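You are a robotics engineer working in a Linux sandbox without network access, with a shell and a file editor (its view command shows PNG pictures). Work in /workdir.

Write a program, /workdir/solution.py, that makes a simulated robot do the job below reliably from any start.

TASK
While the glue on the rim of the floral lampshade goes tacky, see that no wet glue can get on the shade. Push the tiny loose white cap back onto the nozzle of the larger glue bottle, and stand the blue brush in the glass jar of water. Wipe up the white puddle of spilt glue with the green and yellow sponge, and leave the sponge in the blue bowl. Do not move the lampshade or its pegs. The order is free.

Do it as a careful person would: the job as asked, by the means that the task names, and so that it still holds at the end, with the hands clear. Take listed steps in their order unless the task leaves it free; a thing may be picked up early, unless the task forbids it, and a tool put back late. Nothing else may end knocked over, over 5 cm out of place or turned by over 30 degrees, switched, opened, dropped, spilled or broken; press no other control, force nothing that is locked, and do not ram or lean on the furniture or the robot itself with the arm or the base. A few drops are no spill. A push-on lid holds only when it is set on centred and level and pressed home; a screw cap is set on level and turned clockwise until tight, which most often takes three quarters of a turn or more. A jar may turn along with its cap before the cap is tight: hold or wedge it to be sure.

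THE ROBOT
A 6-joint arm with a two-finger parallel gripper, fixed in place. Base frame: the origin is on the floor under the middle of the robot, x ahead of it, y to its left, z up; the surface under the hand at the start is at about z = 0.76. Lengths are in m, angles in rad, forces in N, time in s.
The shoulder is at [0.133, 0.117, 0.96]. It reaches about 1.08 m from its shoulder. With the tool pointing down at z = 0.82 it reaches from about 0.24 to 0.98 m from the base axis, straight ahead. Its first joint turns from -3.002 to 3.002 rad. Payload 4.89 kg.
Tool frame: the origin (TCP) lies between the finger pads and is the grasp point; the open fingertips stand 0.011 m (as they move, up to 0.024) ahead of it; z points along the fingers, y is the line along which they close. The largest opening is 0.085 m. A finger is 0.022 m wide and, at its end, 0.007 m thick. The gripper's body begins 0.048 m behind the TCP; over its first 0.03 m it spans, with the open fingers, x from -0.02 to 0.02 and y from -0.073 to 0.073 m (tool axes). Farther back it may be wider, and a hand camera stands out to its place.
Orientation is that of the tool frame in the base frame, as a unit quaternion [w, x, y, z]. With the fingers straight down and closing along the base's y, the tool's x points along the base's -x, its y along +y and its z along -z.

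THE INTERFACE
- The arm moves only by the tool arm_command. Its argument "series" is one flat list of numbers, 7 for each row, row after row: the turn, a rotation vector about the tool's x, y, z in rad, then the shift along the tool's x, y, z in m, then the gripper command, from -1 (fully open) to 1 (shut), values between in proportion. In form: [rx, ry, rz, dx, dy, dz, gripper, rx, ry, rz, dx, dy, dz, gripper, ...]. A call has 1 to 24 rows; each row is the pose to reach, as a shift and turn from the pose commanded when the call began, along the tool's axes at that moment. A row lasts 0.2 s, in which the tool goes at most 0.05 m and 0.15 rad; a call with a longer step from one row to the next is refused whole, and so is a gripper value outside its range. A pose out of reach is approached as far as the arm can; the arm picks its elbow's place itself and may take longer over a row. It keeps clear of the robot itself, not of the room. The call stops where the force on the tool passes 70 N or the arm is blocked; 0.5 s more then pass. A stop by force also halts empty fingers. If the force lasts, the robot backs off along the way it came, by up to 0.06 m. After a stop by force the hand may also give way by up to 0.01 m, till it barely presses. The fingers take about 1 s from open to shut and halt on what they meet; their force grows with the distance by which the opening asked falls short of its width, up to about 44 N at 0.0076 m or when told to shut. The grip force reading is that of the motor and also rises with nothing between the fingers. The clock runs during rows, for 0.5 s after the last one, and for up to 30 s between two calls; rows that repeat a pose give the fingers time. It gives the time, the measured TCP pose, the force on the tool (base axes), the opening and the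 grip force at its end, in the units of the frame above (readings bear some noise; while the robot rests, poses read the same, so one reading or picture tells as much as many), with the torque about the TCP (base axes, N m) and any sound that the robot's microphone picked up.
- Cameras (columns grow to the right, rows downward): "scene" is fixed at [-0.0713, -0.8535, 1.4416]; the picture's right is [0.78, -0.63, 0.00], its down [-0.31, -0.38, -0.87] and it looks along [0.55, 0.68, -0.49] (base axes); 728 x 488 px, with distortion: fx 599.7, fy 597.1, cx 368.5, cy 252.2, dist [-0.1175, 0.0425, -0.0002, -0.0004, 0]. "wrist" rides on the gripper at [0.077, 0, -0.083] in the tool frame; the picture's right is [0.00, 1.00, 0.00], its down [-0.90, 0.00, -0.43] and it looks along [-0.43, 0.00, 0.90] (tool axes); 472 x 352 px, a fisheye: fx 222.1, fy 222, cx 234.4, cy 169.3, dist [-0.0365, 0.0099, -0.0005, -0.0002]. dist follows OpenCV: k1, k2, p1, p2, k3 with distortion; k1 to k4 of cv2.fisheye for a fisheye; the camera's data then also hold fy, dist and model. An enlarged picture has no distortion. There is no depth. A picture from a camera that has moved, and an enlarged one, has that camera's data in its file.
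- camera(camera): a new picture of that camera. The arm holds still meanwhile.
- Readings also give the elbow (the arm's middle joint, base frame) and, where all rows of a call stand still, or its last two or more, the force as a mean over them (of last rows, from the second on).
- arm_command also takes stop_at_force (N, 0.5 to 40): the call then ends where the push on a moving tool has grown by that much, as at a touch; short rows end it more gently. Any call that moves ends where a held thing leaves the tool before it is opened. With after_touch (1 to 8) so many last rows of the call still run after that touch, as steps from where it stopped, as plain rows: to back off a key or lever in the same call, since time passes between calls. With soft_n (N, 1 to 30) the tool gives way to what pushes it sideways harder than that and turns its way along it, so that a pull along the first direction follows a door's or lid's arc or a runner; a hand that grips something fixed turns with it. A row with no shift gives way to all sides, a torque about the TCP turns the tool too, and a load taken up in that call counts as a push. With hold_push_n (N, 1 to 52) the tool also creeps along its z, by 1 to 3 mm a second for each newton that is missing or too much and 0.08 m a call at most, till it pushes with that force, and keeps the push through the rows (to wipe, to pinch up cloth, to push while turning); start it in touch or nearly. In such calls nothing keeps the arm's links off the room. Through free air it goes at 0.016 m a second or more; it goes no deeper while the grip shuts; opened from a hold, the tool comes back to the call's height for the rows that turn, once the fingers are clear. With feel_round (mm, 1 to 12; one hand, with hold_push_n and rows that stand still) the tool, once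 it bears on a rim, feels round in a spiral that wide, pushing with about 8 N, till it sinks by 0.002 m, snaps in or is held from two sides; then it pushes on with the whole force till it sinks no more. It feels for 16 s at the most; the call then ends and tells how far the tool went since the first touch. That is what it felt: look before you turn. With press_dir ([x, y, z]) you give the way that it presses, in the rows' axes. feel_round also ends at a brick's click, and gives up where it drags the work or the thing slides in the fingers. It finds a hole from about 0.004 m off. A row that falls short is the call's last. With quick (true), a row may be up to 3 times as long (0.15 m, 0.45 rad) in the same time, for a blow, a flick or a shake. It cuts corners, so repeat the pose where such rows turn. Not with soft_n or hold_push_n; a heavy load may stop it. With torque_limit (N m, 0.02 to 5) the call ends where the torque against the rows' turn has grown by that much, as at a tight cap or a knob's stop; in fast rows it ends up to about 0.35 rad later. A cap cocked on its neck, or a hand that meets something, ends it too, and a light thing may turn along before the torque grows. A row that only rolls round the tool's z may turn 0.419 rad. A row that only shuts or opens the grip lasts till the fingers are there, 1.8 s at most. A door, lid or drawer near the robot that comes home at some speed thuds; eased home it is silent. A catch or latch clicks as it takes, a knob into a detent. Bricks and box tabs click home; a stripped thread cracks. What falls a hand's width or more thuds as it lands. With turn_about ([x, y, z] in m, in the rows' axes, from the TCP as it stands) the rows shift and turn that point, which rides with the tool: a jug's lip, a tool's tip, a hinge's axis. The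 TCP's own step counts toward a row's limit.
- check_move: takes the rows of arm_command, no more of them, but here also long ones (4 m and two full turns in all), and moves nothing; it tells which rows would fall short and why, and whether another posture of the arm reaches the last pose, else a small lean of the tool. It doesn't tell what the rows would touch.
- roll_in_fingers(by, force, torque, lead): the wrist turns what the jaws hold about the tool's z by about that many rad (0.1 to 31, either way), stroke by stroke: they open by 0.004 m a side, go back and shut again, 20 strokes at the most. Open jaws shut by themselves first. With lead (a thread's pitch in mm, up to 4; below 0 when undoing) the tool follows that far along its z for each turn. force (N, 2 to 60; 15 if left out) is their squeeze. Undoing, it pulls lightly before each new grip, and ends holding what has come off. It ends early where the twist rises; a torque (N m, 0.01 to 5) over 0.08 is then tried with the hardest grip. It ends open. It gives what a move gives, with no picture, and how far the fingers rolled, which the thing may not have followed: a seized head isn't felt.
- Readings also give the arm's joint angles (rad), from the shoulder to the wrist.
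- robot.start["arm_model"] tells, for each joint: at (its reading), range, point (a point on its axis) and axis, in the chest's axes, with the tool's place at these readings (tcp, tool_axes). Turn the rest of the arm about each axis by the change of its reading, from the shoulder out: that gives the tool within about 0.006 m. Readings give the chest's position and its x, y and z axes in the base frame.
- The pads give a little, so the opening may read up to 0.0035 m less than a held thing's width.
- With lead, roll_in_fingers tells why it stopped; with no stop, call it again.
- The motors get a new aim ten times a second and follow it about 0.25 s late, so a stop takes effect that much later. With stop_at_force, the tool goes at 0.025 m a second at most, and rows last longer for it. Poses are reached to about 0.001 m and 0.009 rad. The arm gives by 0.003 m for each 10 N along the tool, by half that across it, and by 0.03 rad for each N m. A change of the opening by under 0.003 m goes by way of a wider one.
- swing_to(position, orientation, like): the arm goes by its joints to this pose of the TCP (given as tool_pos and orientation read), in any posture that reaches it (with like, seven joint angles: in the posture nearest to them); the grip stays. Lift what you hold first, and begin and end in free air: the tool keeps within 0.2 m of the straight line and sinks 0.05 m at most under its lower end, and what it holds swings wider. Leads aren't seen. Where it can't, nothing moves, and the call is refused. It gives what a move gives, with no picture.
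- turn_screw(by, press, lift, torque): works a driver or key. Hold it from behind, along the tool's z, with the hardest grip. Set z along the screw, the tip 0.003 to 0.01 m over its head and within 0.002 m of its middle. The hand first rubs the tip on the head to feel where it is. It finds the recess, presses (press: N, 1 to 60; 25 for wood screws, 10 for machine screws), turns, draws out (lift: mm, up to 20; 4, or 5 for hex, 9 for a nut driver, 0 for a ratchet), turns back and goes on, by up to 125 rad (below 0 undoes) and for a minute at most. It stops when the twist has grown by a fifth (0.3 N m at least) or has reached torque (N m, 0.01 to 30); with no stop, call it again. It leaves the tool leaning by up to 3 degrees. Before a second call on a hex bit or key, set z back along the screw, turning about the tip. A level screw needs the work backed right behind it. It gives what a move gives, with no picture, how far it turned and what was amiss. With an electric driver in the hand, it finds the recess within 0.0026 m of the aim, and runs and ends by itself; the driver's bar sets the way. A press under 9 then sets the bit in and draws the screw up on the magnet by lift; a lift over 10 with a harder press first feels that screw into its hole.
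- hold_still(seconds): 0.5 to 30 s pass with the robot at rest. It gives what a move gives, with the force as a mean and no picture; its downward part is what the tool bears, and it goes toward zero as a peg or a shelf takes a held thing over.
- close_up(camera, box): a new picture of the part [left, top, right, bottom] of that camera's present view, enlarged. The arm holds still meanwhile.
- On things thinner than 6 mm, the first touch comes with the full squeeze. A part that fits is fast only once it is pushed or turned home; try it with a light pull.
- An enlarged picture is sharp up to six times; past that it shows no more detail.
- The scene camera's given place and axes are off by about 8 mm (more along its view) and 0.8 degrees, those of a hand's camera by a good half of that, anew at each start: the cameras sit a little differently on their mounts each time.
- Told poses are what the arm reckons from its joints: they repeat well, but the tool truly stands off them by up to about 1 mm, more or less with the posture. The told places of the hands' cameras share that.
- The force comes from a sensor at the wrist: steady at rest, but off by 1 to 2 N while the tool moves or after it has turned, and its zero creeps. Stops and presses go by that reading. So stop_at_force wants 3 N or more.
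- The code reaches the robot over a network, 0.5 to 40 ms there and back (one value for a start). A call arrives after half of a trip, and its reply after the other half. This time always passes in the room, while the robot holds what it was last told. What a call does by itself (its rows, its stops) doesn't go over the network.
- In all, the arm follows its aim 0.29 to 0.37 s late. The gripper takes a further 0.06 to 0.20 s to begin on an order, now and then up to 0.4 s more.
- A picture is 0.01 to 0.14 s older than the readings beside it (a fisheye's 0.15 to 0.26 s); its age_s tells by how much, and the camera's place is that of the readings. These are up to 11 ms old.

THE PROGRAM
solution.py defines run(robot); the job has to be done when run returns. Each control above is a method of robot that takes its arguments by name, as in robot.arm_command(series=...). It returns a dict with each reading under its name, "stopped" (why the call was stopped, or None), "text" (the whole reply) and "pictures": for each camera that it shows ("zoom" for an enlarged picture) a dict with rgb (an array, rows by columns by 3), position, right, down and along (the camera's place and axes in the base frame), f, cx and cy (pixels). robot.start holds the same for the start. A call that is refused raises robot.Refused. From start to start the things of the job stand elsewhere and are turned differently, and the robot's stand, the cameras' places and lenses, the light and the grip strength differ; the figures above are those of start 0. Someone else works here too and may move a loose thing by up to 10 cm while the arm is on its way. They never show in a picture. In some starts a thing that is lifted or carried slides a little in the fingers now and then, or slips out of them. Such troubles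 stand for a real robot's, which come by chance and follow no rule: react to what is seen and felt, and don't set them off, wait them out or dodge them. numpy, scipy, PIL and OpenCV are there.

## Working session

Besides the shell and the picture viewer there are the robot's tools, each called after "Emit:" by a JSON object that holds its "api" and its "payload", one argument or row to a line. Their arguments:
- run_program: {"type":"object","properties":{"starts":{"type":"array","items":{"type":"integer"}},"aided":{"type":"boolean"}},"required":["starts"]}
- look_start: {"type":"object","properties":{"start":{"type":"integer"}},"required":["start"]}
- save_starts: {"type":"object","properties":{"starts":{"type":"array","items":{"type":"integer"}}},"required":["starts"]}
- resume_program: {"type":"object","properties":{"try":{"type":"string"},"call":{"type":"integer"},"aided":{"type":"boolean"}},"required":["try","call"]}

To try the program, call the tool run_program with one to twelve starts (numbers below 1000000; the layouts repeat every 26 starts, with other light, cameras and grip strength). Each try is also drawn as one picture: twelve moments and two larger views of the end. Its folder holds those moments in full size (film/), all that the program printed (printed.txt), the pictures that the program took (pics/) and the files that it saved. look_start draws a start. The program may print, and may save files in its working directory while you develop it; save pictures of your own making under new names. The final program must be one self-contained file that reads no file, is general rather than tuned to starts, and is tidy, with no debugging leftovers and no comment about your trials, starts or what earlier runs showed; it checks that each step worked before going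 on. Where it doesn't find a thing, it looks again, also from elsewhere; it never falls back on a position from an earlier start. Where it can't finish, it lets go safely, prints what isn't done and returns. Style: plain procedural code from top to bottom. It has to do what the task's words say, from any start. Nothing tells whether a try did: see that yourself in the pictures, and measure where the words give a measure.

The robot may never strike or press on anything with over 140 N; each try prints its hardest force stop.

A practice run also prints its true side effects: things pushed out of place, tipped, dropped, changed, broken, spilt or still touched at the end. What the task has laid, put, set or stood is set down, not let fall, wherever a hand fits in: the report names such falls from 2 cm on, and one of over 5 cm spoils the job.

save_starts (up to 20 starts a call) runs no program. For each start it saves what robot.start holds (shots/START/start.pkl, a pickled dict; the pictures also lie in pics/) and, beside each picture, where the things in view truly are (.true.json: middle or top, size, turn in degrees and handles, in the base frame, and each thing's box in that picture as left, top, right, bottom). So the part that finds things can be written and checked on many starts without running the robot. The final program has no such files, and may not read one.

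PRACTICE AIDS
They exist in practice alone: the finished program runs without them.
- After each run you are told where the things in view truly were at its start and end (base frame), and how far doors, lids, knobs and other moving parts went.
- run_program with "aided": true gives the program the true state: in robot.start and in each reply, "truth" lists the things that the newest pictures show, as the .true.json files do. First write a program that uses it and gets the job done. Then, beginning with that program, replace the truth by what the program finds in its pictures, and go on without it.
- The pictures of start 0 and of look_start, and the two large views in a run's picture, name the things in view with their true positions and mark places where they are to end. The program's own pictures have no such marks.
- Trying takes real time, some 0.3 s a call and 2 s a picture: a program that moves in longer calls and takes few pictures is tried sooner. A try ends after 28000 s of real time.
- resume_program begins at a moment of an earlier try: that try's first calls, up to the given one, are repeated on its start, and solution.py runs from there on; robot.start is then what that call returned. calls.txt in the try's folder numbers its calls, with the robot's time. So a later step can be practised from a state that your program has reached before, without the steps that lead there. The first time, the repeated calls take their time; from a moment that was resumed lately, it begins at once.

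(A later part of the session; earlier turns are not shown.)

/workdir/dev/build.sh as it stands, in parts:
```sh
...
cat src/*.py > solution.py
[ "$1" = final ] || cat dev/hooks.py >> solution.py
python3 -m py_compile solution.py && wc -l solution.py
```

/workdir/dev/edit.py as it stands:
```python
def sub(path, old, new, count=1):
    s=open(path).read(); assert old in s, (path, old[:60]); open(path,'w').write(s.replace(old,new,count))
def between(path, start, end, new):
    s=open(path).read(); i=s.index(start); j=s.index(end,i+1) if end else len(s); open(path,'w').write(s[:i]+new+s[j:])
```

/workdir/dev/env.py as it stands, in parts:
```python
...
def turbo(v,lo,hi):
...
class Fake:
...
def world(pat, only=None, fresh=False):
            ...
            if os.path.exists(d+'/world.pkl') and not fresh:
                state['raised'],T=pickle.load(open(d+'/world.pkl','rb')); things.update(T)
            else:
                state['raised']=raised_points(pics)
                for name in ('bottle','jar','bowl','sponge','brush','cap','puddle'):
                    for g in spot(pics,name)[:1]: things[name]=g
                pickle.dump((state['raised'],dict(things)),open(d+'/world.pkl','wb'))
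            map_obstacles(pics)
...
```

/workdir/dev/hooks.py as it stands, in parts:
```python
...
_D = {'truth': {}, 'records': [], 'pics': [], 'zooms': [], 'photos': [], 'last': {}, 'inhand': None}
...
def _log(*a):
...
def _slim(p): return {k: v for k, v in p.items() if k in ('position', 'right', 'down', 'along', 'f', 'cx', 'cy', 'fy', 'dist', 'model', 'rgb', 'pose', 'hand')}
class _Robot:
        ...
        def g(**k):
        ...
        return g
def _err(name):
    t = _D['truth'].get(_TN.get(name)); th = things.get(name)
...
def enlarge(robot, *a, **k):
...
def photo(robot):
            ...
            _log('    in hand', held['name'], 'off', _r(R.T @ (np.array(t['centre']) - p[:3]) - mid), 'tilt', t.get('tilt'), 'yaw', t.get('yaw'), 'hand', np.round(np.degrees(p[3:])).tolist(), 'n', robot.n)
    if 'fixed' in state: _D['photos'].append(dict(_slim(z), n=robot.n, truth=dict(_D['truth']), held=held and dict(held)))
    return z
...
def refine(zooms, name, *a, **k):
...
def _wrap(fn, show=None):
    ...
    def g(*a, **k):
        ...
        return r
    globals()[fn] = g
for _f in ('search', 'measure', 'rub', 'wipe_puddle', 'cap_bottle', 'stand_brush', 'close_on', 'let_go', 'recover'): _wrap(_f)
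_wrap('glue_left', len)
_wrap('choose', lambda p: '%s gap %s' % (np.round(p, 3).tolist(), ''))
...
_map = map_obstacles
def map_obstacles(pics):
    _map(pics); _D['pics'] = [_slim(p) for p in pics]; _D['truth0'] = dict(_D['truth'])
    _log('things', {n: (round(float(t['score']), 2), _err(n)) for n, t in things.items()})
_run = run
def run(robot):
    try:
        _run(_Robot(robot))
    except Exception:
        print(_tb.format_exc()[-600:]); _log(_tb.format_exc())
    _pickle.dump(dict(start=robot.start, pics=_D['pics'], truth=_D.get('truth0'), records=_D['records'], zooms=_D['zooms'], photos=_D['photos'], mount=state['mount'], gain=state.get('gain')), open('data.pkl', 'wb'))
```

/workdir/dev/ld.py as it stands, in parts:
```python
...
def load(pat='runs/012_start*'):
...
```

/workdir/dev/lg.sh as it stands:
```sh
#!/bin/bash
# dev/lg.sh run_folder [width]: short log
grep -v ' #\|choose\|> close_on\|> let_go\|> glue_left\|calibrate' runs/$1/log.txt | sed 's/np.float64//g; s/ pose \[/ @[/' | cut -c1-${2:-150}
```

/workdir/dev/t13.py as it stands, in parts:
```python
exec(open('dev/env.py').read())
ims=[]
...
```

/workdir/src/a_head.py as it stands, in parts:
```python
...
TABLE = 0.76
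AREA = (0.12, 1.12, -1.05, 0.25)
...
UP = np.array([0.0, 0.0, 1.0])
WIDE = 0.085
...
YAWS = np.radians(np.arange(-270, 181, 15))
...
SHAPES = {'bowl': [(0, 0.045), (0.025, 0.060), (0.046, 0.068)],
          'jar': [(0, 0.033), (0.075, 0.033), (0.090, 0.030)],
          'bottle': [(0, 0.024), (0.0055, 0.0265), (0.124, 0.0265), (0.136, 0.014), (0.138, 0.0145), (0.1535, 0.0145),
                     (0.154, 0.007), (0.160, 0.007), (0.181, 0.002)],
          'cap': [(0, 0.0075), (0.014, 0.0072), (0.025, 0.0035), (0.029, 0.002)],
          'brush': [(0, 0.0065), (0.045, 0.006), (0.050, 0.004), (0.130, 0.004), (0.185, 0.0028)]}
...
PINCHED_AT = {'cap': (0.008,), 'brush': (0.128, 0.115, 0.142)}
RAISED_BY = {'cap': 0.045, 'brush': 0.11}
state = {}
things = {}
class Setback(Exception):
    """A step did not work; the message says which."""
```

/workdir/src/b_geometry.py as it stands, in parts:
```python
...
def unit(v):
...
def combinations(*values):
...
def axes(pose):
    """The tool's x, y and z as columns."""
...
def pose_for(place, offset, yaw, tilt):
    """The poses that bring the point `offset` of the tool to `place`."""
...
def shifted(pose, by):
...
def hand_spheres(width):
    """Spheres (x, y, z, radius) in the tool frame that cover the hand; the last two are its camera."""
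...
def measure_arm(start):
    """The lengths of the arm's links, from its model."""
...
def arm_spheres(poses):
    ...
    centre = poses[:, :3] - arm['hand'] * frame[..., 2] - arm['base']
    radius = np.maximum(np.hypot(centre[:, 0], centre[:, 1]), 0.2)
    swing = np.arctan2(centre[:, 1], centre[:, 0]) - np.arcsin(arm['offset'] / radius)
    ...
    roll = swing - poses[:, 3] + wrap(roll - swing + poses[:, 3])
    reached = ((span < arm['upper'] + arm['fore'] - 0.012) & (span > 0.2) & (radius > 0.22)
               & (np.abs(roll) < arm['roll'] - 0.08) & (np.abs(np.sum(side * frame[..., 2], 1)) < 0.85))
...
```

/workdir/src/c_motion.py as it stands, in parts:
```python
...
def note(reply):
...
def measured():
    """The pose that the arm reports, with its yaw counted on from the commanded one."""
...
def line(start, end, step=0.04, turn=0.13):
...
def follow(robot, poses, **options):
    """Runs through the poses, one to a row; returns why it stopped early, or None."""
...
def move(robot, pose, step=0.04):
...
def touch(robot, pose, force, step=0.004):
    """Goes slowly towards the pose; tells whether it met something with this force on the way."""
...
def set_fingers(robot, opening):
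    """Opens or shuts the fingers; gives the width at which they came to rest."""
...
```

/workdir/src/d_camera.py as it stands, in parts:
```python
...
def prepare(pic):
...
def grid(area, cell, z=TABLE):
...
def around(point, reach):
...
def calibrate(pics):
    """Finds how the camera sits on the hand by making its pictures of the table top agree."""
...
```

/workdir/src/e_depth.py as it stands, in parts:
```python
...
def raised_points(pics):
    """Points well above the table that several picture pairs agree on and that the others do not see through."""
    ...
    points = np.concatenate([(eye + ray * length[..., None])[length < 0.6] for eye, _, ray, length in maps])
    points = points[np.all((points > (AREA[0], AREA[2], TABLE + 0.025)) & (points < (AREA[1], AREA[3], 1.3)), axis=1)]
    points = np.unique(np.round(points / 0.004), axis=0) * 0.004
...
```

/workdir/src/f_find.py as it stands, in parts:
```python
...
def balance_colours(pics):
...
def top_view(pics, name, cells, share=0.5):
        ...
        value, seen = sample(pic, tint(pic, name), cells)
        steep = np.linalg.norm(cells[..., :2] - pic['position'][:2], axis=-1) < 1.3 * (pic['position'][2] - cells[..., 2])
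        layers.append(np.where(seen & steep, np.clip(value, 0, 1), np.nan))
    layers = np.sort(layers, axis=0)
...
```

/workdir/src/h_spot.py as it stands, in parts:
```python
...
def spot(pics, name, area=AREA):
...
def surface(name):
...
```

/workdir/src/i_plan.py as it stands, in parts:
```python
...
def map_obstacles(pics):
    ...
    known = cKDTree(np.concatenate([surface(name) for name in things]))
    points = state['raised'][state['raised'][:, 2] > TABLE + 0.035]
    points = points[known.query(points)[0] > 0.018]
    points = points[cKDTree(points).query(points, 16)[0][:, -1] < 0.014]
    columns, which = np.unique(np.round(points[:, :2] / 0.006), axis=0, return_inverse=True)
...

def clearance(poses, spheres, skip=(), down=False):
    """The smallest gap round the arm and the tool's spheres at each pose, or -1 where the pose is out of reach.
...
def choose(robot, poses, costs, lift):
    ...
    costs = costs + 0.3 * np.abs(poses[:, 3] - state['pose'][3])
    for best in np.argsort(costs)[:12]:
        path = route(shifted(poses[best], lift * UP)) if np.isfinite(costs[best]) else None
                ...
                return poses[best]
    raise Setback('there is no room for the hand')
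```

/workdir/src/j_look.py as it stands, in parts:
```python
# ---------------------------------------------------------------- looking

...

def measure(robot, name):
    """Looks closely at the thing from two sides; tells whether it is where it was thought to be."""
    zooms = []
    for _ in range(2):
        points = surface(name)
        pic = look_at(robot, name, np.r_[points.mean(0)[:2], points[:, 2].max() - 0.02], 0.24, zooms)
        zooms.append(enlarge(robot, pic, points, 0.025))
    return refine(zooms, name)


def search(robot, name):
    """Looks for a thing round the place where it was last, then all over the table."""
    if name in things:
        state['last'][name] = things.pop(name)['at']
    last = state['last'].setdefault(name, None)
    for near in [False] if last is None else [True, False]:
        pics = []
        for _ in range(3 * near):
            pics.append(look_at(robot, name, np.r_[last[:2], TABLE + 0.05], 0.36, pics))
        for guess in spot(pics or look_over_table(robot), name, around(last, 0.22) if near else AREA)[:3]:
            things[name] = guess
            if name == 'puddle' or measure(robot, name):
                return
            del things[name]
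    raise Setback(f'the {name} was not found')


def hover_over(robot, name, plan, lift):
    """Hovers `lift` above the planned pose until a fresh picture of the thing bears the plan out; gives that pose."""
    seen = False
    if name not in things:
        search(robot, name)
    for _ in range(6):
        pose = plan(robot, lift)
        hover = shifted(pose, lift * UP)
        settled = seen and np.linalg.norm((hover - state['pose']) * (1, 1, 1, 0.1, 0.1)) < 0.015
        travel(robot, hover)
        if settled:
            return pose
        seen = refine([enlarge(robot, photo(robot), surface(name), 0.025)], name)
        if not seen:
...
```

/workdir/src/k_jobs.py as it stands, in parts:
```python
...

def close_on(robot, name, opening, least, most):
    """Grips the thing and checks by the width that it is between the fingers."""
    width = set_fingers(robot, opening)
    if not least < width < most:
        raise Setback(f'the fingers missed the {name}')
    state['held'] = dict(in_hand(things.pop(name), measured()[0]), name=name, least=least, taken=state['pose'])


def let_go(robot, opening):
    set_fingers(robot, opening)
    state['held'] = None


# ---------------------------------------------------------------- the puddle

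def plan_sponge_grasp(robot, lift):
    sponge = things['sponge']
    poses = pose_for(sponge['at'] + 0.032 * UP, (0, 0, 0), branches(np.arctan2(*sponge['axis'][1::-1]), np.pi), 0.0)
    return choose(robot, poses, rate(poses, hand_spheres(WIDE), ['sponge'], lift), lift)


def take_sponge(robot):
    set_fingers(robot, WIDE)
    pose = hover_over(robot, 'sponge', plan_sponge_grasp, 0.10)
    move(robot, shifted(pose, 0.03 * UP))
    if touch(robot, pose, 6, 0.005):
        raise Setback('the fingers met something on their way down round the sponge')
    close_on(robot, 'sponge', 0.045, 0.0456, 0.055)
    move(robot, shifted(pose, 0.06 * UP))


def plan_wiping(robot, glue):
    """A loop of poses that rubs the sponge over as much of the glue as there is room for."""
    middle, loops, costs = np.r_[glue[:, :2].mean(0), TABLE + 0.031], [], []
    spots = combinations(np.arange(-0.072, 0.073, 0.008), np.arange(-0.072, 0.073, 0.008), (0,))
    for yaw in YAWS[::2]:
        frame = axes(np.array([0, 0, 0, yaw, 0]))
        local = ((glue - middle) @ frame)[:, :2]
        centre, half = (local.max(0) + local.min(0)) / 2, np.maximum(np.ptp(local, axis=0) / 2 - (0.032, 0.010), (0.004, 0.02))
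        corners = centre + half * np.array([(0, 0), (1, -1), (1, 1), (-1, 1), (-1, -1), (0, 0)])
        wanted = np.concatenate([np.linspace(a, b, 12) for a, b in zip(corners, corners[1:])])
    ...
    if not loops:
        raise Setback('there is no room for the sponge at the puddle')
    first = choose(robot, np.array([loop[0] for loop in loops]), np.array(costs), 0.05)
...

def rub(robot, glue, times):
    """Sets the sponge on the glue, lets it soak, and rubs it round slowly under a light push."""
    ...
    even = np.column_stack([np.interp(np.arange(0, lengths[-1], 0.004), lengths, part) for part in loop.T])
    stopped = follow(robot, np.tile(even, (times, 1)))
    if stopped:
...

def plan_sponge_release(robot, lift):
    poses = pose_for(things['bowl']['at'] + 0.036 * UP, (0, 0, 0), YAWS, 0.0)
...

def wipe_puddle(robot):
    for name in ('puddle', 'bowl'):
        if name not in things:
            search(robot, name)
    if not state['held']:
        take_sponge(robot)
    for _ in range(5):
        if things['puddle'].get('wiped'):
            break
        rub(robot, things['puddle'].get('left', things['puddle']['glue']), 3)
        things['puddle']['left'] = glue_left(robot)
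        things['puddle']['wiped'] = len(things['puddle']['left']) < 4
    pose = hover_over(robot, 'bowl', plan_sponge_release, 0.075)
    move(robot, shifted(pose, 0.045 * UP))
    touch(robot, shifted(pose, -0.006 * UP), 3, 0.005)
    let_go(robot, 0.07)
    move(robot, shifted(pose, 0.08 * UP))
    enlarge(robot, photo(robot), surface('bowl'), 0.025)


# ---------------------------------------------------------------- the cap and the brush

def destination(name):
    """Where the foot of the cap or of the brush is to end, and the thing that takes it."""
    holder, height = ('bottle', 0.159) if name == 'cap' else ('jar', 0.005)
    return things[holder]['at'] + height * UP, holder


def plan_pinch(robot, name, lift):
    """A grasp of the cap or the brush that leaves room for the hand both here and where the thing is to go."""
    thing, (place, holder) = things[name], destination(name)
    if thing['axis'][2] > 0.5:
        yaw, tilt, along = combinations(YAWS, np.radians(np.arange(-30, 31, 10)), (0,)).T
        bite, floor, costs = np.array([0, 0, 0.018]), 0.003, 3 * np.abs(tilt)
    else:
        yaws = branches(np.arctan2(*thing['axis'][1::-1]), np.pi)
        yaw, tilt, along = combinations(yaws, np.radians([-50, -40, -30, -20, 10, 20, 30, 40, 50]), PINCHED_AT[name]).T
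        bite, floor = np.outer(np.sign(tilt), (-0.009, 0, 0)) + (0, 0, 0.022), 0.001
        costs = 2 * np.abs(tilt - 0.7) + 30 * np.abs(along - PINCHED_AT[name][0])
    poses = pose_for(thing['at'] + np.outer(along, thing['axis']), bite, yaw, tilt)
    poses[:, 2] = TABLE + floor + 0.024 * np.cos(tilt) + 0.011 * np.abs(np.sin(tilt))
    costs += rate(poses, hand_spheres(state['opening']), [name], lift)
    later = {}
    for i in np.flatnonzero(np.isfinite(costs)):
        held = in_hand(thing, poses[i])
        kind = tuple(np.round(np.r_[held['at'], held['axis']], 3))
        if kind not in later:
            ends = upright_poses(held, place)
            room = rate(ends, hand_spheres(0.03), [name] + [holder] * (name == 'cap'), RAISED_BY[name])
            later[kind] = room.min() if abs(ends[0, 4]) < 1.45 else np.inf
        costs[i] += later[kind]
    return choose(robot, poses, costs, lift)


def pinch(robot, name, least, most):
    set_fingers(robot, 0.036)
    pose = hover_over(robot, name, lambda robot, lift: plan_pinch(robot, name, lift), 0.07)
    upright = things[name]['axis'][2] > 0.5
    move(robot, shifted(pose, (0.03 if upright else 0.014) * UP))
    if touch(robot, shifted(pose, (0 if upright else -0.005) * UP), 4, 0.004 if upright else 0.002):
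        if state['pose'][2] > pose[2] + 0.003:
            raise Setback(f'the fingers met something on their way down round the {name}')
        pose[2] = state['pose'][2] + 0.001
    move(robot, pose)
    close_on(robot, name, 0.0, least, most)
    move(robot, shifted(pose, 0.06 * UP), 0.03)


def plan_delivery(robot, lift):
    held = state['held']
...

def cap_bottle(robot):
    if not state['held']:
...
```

View /workdir/dev/m.png

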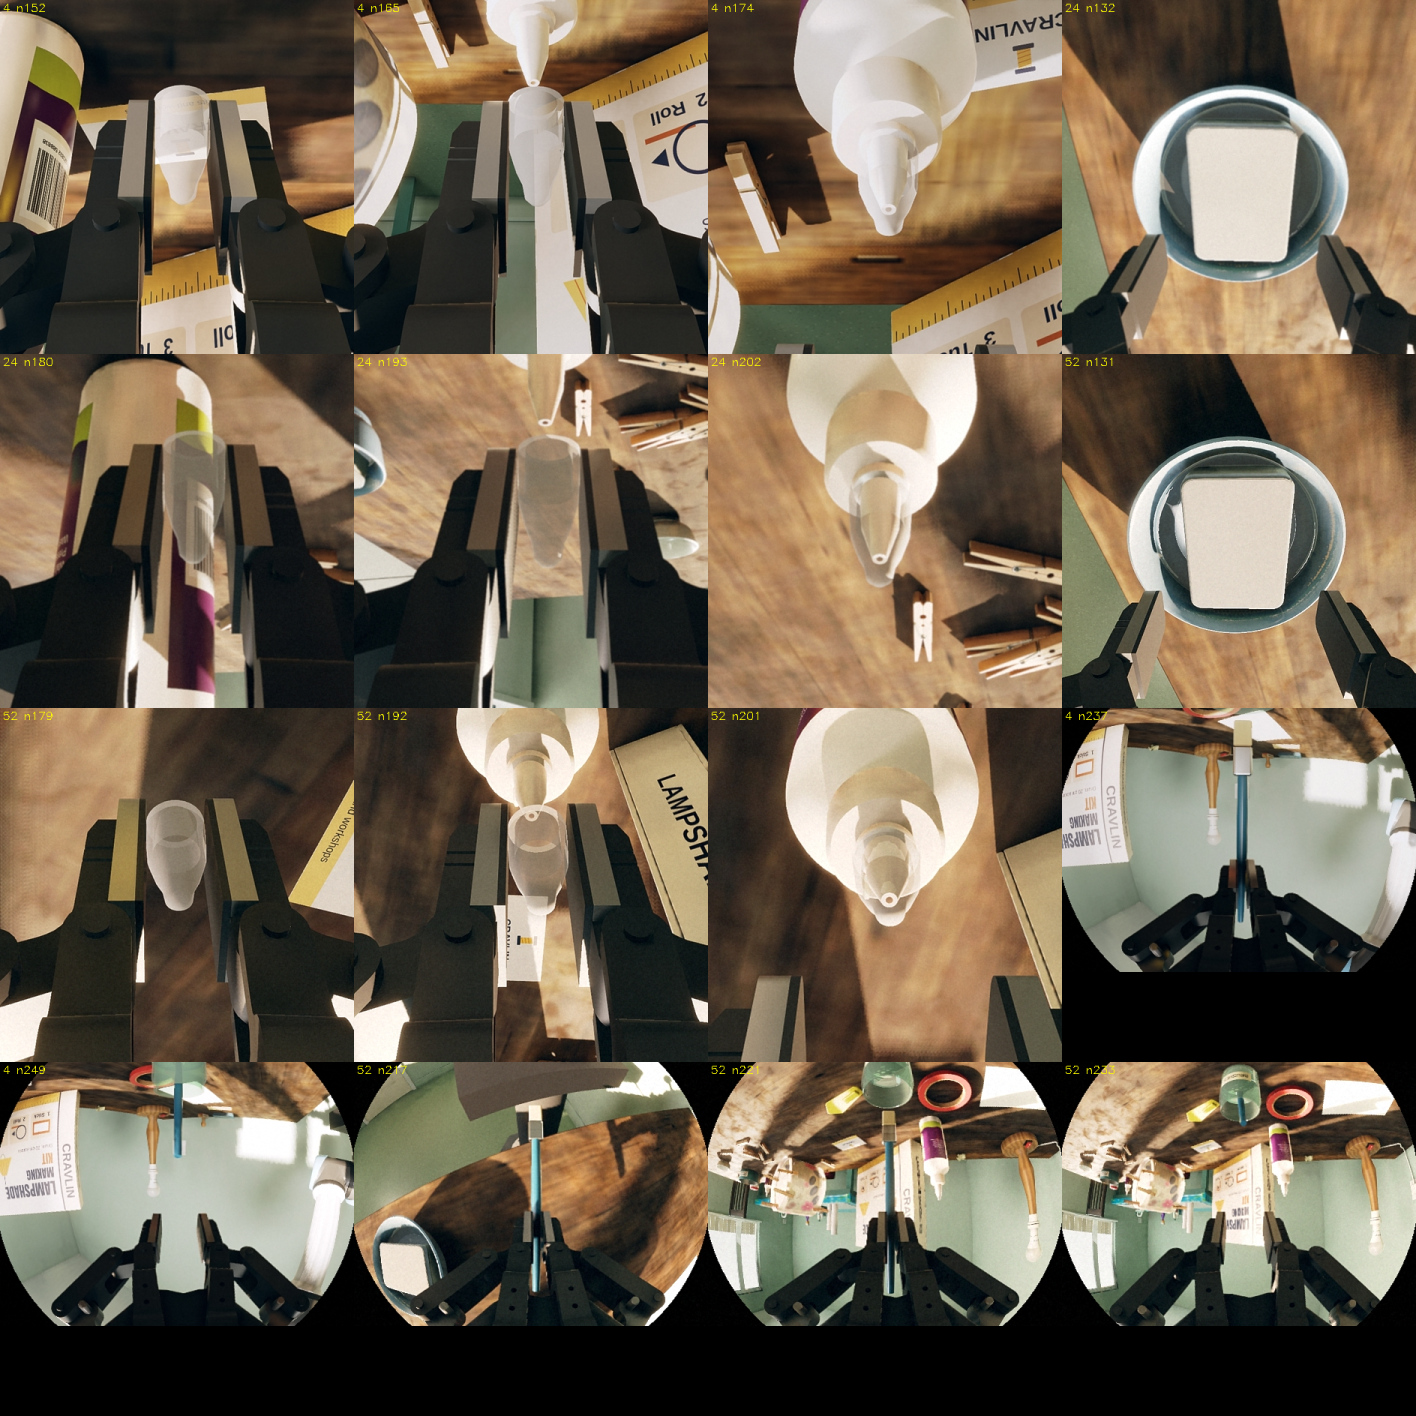

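```bash
cd /workdir && python3 - <<'E'
exec(open('dev/edit.py').read())
sub('src/a_head.py','''    """A step did not work; the message says which."""
''','''    """A step did not work; the message says which."""


class NoRoom(Setback):
    """The hand cannot get to any of the poses that would do."""
''')
sub('src/b_geometry.py',"radius = np.maximum(np.hypot(centre[:, 0], centre[:, 1]), 0.2)","radius = np.maximum(np.hypot(centre[:, 0], centre[:, 1]), 0.15)")
sub('src/b_geometry.py',"(span > 0.2) & (radius > 0.22)","(span > 0.14) & (radius > 0.18)")
sub('src/f_find.py',"""        steep = np.linalg.norm(cells[..., :2] - pic['position'][:2], axis=-1) < 1.3 * (pic['position'][2] - cells[..., 2])
""","""        offset = pic['position'] - cells
        steep = np.linalg.norm(offset[..., :2], axis=-1) < np.maximum(1.3 * offset[..., 2], 0.2)
""")
sub('src/i_plan.py',"""    points = points[known.query(points)[0] > 0.018]
""","""    points = points[known.query(points * (1, 1, 1))[0] > 0.018]
""")
between('src/i_plan.py','def map_obstacles','def clearance','''def map_obstacles(pics):
    """Keeps what stands on the table apart from the things of the job: tall things as columns, low ones as clutter."""
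    points, cells = raised_points(pics), grid(AREA, 0.003, TABLE + 0.008)
    low = cells[np.maximum(top_view(pics, 'pale', cells, 0.2), top_view(pics, 'gaudy', cells, 0.2)) > 0.5]
    for name in things:
        known = surface(name)
        footprint = cKDTree(np.linspace(known, known.mean(0), 6).reshape(-1, 3)[:, :2])
        points = points[(footprint.query(points[:, :2])[0] > 0.016) | (points[:, 2] > known[:, 2].max() + 0.04)]
        low = low[footprint.query(low[:, :2])[0] > 0.012]
    points = points[cKDTree(points).query(points, 16)[0][:, -1] < 0.014]
    columns, which = np.unique(np.round(points[:, :2] / 0.006), axis=0, return_inverse=True)
    tops = ndimage.maximum(points[:, 2], which.ravel(), np.arange(len(columns)))
    state['fixed'] = np.array([(*xy * 0.006, z) for xy, top in zip(columns, tops) for z in np.arange(top, TABLE, -0.012)])
    state['clutter'] = cKDTree(low)


''')
sub('src/e_depth.py',"TABLE + 0.025","TABLE + 0.035")
sub('src/i_plan.py',"np.argsort(costs)[:12]","np.argsort(costs)[:30]")
sub('src/i_plan.py',"raise Setback('there is no room for the hand')","raise NoRoom('there is no room for the hand')")
between('src/j_look.py','def measure',None,'''def measure(robot, name):
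    """Looks closely at the thing from two sides; tells whether it is where it was thought to be."""
    points, zooms = surface(name), []
    for _ in range(2):
        try:
            pic = look_at(robot, name, np.r_[points.mean(0)[:2], points[:, 2].max() - 0.02], 0.24, zooms)
        except NoRoom:
            return False
        zooms.append(enlarge(robot, pic, points, 0.025))
    return refine(zooms, name)


def search(robot, name):
    """Looks for a thing round the place where it was last, then all over the table."""
    old = {name: things.pop(name)} if name in things else {}
    last = state['last'][name] = old[name]['at'] if old else state['last'].get(name)
    for near in [False] if last is None else [True, False]:
        pics = []
        for _ in range(3 * near):
            pics.append(look_at(robot, name, np.r_[last[:2], TABLE + 0.05], 0.36, pics))
        for guess in spot(pics or look_over_table(robot), name, around(last, 0.22) if near else AREA)[:3]:
            things[name] = guess
            if name == 'puddle' or measure(robot, name):
                return
            del things[name]
    things.update(old)
    raise Setback(f'the {name} was not found')


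def locate(robot, name):
    if name not in things or not measure(robot, name):
        search(robot, name)


def hover_over(robot, name, plan, lift):
    """Hovers `lift` above the planned pose until a fresh look at the thing bears the plan out; gives that pose."""
    if name not in things:
        search(robot, name)
    borne_out = False
    for _ in range(6):
        pose = plan(robot, lift)
        travel(robot, shifted(pose, lift * UP))
        if borne_out:
            return pose
        before = things[name]['at']
        if not refine([enlarge(robot, photo(robot), surface(name), 0.025)], name):
            locate(robot, name)
        borne_out = np.linalg.norm(things[name]['at'] - before) < 0.008
    raise Setback(f'the {name} could not be made out from close by')


def confirm(robot, name, slack):
    """A last look before the fingers close or open: the thing must still be where the hand has come for it."""
    before = dict(things[name])
    found = refine([photo(robot)], name)
    if not found or np.linalg.norm(things[name]['at'] - before['at']) > slack:
        things[name] = before
        raise Setback(f'the {name} is not where it was')
''')
between('src/k_jobs.py','def close_on','def plan_wiping','''def close_on(robot, name, opening, least, most):
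    """Grips the thing and checks by the width that it is between the fingers."""
    confirm(robot, name, 0.012)
    width = set_fingers(robot, opening)
    if not least < width < most:
        raise Setback(f'the fingers missed the {name}')
    state['held'] = dict(in_hand(things.pop(name), measured()[0]), name=name, least=least, taken=state['pose'])


def let_go(robot):
    set_fingers(robot, max(state['reply']['grip_width'] + 0.022, 0.03))
    state['held'] = None


def put_back(robot):
    """Sets what the hand holds down where it was taken."""
    held = state['held']
    travel(robot, shifted(held['taken'], 0.06 * UP))
    touch(robot, held['taken'], 3)
    let_go(robot)
    state['last'][held['name']] = held['taken'][:3]
    move(robot, shifted(held['taken'], 0.08 * UP))


# ---------------------------------------------------------------- the puddle and the sponge

def plan_sponge_grasp(robot, lift):
    sponge = things['sponge']
    poses = pose_for(sponge['at'] + 0.032 * UP, (0, 0, 0), branches(np.arctan2(*sponge['axis'][1::-1]), np.pi), 0.0)
    return choose(robot, poses, rate(poses, hand_spheres(WIDE), ['sponge'], lift), lift)


def take_sponge(robot):
    set_fingers(robot, WIDE)
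    pose = hover_over(robot, 'sponge', plan_sponge_grasp, 0.10)
    move(robot, shifted(pose, 0.03 * UP))
    if touch(robot, pose, 6, 0.005):
        raise Setback('the fingers met something on their way down round the sponge')
    close_on(robot, 'sponge', 0.045, 0.0456, 0.055)
    move(robot, shifted(pose, 0.06 * UP))


''')
between('src/k_jobs.py','def plan_sponge_release','# ------','''def wipe_puddle(robot):
    if 'puddle' not in things:
        search(robot, 'puddle')
    if not state['held']:
        take_sponge(robot)
    puddle = things['puddle']
    for _ in range(3):
        rub(robot, puddle.get('left', puddle['glue']))
        puddle['left'] = glue_left(robot)
        if len(puddle['left']) < 4:
            return
    raise Setback('there is still glue on the table')


def plan_sponge_release(robot, lift):
    yaw, tilt = combinations(YAWS, (0.0, -0.1, -0.2, -0.3)).T
    poses = pose_for(things['bowl']['at'] + 0.02 * UP, (0, 0, 0.016), yaw, tilt)
    return choose(robot, poses, rate(poses, hand_spheres(0.07), ['bowl'], lift) - 15 * tilt, lift)


def leave_sponge(robot):
    if not state['held']:
        take_sponge(robot)
    pose = hover_over(robot, 'bowl', plan_sponge_release, 0.075)
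    move(robot, shifted(pose, 0.055 * UP))
    touch(robot, shifted(pose, -0.002 * UP), 3, 0.005)
    confirm(robot, 'bowl', 0.015)
    let_go(robot)
    move(robot, shifted(pose, 0.10 * UP))
    cells = grid(around(things['bowl']['at'], 0.02), 0.002, TABLE + 0.045)
    pic = photo(robot)
    if np.mean(np.maximum(top_view([pic], 'white', cells), top_view([pic], 'green', cells)) > 0.5) < 0.5:
        print('the sponge does not show in the bowl')


''')
sub('src/k_jobs.py',"def rub(robot, glue, times):","def rub(robot, glue):")
sub('src/k_jobs.py',"np.tile(even, (times, 1))","np.tile(even, (3, 1))")
sub('src/k_jobs.py',"raise Setback('there is no room for the sponge at the puddle')","raise NoRoom('there is no room for the sponge at the puddle')")
between('src/k_jobs.py','def plan_pinch','def plan_delivery','''def plan_pinch(robot, name, lift):
    """A grasp of the cap or the brush that leaves room for the hand both here and where the thing is to go."""
    thing, (place, holder) = things[name], destination(name)
    if thing['axis'][2] > 0.5:
        yaw, tilt, along = combinations(YAWS, np.radians(np.arange(-30, 31, 10)), (0,)).T
        bite, floor, costs = np.array([0, 0, 0.018]), 0.003, 3 * np.abs(tilt)
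    else:
        yaw, askew, tilt, along = combinations(branches(np.arctan2(*thing['axis'][1::-1]), np.pi), (0, -0.2, 0.2),
                                               np.radians([-50, -40, -30, -20, 10, 20, 30, 40, 50]), PINCHED_AT[name]).T
        yaw, bite, floor = yaw + askew, np.outer(np.sign(tilt), (-0.009, 0, 0)) + (0, 0, 0.022), 0.001
        costs = 3 * np.abs(tilt - 0.7) + 30 * np.abs(along - PINCHED_AT[name][0]) + 20 * np.abs(askew)
    poses = pose_for(thing['at'] + np.outer(along, thing['axis']), bite, yaw, tilt)
    poses[:, 2] = TABLE + floor + 0.024 * np.cos(tilt) + 0.011 * np.abs(np.sin(tilt))
    costs += rate(poses, hand_spheres(state['opening']), [name], lift)
    later = {}
    for i in np.flatnonzero(np.isfinite(costs)):
        held = in_hand(thing, poses[i])
        kind = tuple(np.round(np.r_[held['at'], held['axis']], 3))
        if kind not in later:
            ends = upright_poses(held, place)
            room = rate(ends, hand_spheres(0.03), [name] + [holder] * (name == 'cap'), RAISED_BY[name])
            later[kind] = room.min() if abs(ends[0, 4]) < 1.45 else np.inf
        costs[i] += later[kind]
    return choose(robot, poses, costs, lift)


def pinch(robot, name, least, most):
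    set_fingers(robot, 0.036)
    pose = hover_over(robot, name, lambda robot, lift: plan_pinch(robot, name, lift), 0.07)
    upright = things[name]['axis'][2] > 0.5
    move(robot, shifted(pose, (0.03 if upright else 0.016) * UP))
    if touch(robot, shifted(pose, (0 if upright else -0.005) * UP), 4, 0.004 if upright else 0.002):
        if state['pose'][2] > pose[2] + 0.003:
            raise Setback(f'the fingers met something on their way down round the {name}')
        pose[2] = state['pose'][2] + 0.001
    move(robot, pose)
    close_on(robot, name, 0.0, least, most)
    move(robot, shifted(pose, 0.06 * UP), 0.03)


''')
between('src/k_jobs.py','def cap_bottle',None,'''def set_cap_on(robot):
    """Lowers the held cap over the nozzle, pushes it down and lets it go."""
    pose = hover_over(robot, 'bottle', plan_delivery, RAISED_BY['cap'])
    move(robot, shifted(pose, 0.028 * UP))
    note(robot.hold_still(seconds=0.5))
    pose = shifted(pose, (state['pose'] - measured()[0])[:3] * (1, 1, 0))
    move(robot, shifted(pose, 0.028 * UP))
    state['heard'] = ''
    if not touch(robot, shifted(pose, -0.008 * UP), 4, 0.002):
        raise Setback('the cap did not meet the nozzle')
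    if state['pose'][2] > pose[2] + 0.012:
        raise Setback('the cap met the nozzle off centre')
    touch(robot, shifted(state['pose'], -0.016 * UP), 22, 0.001)
    move(robot, shifted(state['pose'], 0.001 * UP))
    let_go(robot)
    move(robot, shifted(pose, 0.06 * UP))
    things['cap'] = {'at': destination('cap')[0], 'axis': UP}


def plan_press(robot, lift):
    yaw, tilt = combinations(YAWS, (0.0, -0.15, -0.3)).T
    poses = pose_for(destination('cap')[0] + SHAPES['cap'][-1][0] * UP, (0, 0, 0.024), yaw, tilt)
    return choose(robot, poses, rate(poses, hand_spheres(0.0), ['cap', 'bottle'], lift) - 15 * tilt, lift)


def press_cap(robot):
    """Presses a cap that sits loose on the nozzle home with the shut fingertips."""
    set_fingers(robot, 0.0)
    pose = hover_over(robot, 'bottle', plan_press, 0.04)
    there = touch(robot, shifted(pose, -0.005 * UP), 4, 0.002)
    if there:
        touch(robot, shifted(state['pose'], -0.018 * UP), 25, 0.001)
    move(robot, shifted(pose, 0.05 * UP), 0.02)
    if not there:
        state['last']['cap'] = things.pop('cap')['at']
        raise Setback('the cap is not on the nozzle')


def cap_bottle(robot):
    if 'cap' not in things or things['cap']['at'][2] < TABLE + 0.1:
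        if not state['held']:
            locate(robot, 'bottle')
            pinch(robot, 'cap', 0.011, 0.018)
        set_cap_on(robot)
    if 'snap' not in state['heard']:
        press_cap(robot)
    if 'snap' not in state['heard']:
        raise Setback('the cap did not snap home')


def brush_in_jar(robot):
    """Looks from three sides for the handle above the jar's rim, and keeps how it leans."""
    jar, pics = things['jar']['at'], []
    for _ in range(3):
        pics.append(look_at(robot, 'brush', jar + 0.12 * UP, 0.27, pics))
    cells = grid(around(jar, 0.06), 0.001, TABLE + 0.125)
    handle = cells[ndimage.maximum_filter(top_view(pics, 'blue', cells, 0), 2) > 0.3]
    if len(handle):
        foot = jar + 0.008 * UP - 0.4 * (handle.mean(0) - jar) * (1, 1, 0)
        things['brush'] = {'at': foot, 'axis': unit(handle.mean(0) - foot)}
    return len(handle) > 0


def stand_brush(robot):
    if 'jar' not in things:
        search(robot, 'jar')
    if not state['held']:
        pinch(robot, 'brush', 0.004, 0.011)
    pose = hover_over(robot, 'jar', plan_delivery, RAISED_BY['brush'])
    if touch(robot, shifted(pose, 0.02 * UP), 3, 0.005):
        raise Setback('the brush met something on its way into the jar')
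    if touch(robot, shifted(pose, -0.006 * UP), 3, 0.002):
        move(robot, shifted(state['pose'], 0.001 * UP))
    confirm(robot, 'jar', 0.012)
    let_go(robot)
    move(robot, shifted(state['pose'], 0.06 * UP - 0.07 * axes(pose)[:, 2]), 0.02)
    state['last']['brush'] = things['jar']['at']
    if not brush_in_jar(robot):
        raise Setback('the brush does not show in the jar')


# ---------------------------------------------------------------- the whole job

def survey(robot):
    move(robot, np.r_[state['pose'][:2], 1.16, 0, 0])
    pics = look_over_table(robot)
    calibrate(pics)
    pics = [prepare(pic) for pic in pics]
    balance_colours(pics)
    for name in ('bottle', 'jar', 'bowl', 'sponge', 'brush', 'cap', 'puddle'):
        for guess in spot(pics, name)[:1]:
            things[name] = guess
    map_obstacles(pics)


def recover(robot):
    """Brings the hand back into free air; a thing that has left the fingers is to be looked for below them."""
    note(robot.hold_still(seconds=1))
    held = state['held']
    if held and state['reply']['grip_width'] < held['least']:
        state['last'][held['name']] = state['pose'][:3] + state['frame'] @ (held['at'] / 2)
        state['held'] = None
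    if not state['held']:
        set_fingers(robot, max(state['opening'], 0.036))
    rise = 0.11 if state['held'] and state['held']['name'] == 'brush' else 0.06
    follow(robot, line(state['pose'], shifted(state['pose'], rise * UP), 0.02))


def attempt(robot, step, times):
    """Tries a step until it works; tells whether it did."""
    for _ in range(times):
        try:
            step(robot)
            return True
        except (Setback, robot.Refused) as setback:
            print(f'{step.__name__}: {setback}'[:110])
            recover(robot)
    return False


def run(robot):
    state.update(arm=measure_arm(robot.start), reply=robot.start, pose=np.zeros(5), opening=WIDE, heard='',
                 mount=np.zeros(6), held=None, last={})
    state['pose'], state['frame'] = measured()
    survey(robot)
    for step, tool in ((wipe_puddle, 'sponge'), (leave_sponge, 'sponge'), (cap_bottle, 'cap'), (stand_brush, 'brush')):
        if state['held'] and state['held']['name'] != tool and not attempt(robot, put_back, 2):
            let_go(robot)
        if not attempt(robot, step, 5):
            print('NOT DONE', step.__name__)
    if state['held']:
        attempt(robot, put_back, 2)
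    travel(robot, np.r_[0.5, -0.3, 1.16, 0, 0])


''')
sub('dev/hooks.py',"    globals()[fn] = g\n","    g.__name__ = fn; globals()[fn] = g\n")
sub('dev/hooks.py',"'close_on', 'let_go', 'recover')","'close_on', 'let_go', 'recover', 'leave_sponge', 'press_cap', 'put_back', 'confirm')")
sub('dev/hooks.py',"    if 'fixed' in state: _D['photos']","    if held and held['name'] == 'cap' and state['pose'][2] > 0.95: _D['photos'].append(dict(_slim(z), n=robot.n, truth=dict(_D['truth']), held=dict(held))); enlarge(robot, z, state['pose'][:3] + 0.012 * state['frame'][:, 2], 0.025)\n    elif 'fixed' in state: _D['photos']")
sub('dev/hooks.py',"_wrap('glue_left', len)","_wrap('glue_left', len); _wrap('brush_in_jar', lambda r: (r, 'brush' in things and _err('brush')))")
sub('dev/hooks.py',"def _err(name):","""_print = print
def print(*a, **k):
    _print(*a, **k)
    if not k: _log('!!', *a)
def _err(name):""")
sub('dev/env.py',"""                state['raised'],T=pickle.load(open(d+'/world.pkl','rb')); things.update(T)
            else:
                state['raised']=raised_points(pics)
""","""                things.update(pickle.load(open(d+'/world.pkl','rb'))[1])
            else:
""")
sub('dev/env.py',"pickle.dump((state['raised'],dict(things))","pickle.dump((None,dict(things))")
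E
cat > dev/mapplot.py <<'E'
exec(open('dev/env.py').read())
ims=[]
for s,D in world(sys.argv[1],[int(a) for a in sys.argv[2:]] or None):
    im=np.full((500,650,3),255,np.uint8)
    def put(P,col,r):
        for p,c in zip(P,col): cv2.circle(im,(int((p[1]-AREA[2])*500),int((p[0]-AREA[0])*500)),r,tuple(int(v) for v in c),-1)
    C=state['clutter'].data; put(C,[(200,200,200)]*len(C),1)
    F=state['fixed']; F=F[np.argsort(F[:,2])]; put(F,turbo(F[:,2][:,None],0.76,1.16)[:,0],2)
    for n in things: P=surface(n); put(P,[(0,0,0)]*len(P),0)
    cv2.putText(im,str(s),(5,20),0,0.7,(0,0,0),2); ims.append(im)
    try:
        print(s,[np.round(plan_pinch(Fake(),n,0.07),2).tolist() for n in ('cap','brush')],np.round(plan_sponge_release(Fake(),0.075),2).tolist(), 'top %.3f'%F[:,2].max())
    except Setback as e: print(s,e)
sheet(ims,2,'dev/m.png',0.9)
E
python3 dev/mapplot.py 'runs/016_start*'; dev/build.sh
```

```text
1 [[0.7, -0.45, 0.79, 0.0, 0.0], [0.29, -0.18, 0.79, -2.29, 0.7]] [0.42, -0.51, 0.8, 0.0, 0.0] top 1.132
4 [[0.69, -0.5, 0.79, 0.0, -0.35], [0.5, -0.21, 0.79, -1.3, 0.17]] [0.45, -0.84, 0.8, -0.79, -0.1] top 1.140
24 [[0.65, -0.49, 0.79, -1.83, -0.52], [0.3, -0.21, 0.79, 1.72, 0.17]] [0.34, -0.79, 0.8, 0.0, 0.0] top 1.128
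52 [[0.7, -0.45, 0.79, 0.0, 0.0], [0.38, -0.18, 0.79, -0.38, 0.7]] [0.37, -0.35, 0.8, 0.0, 0.0] top 1.140
1223 solution.py
```

View /workdir/dev/m.png

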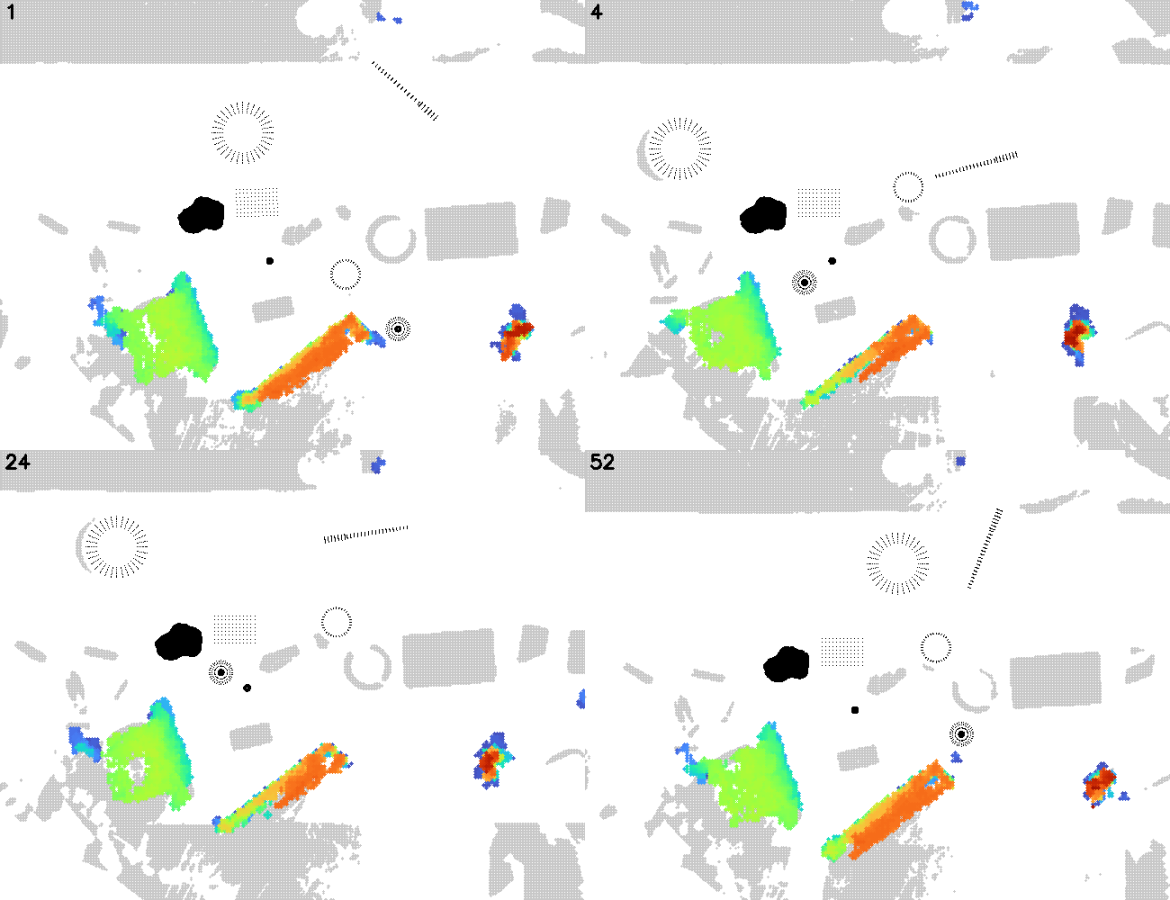

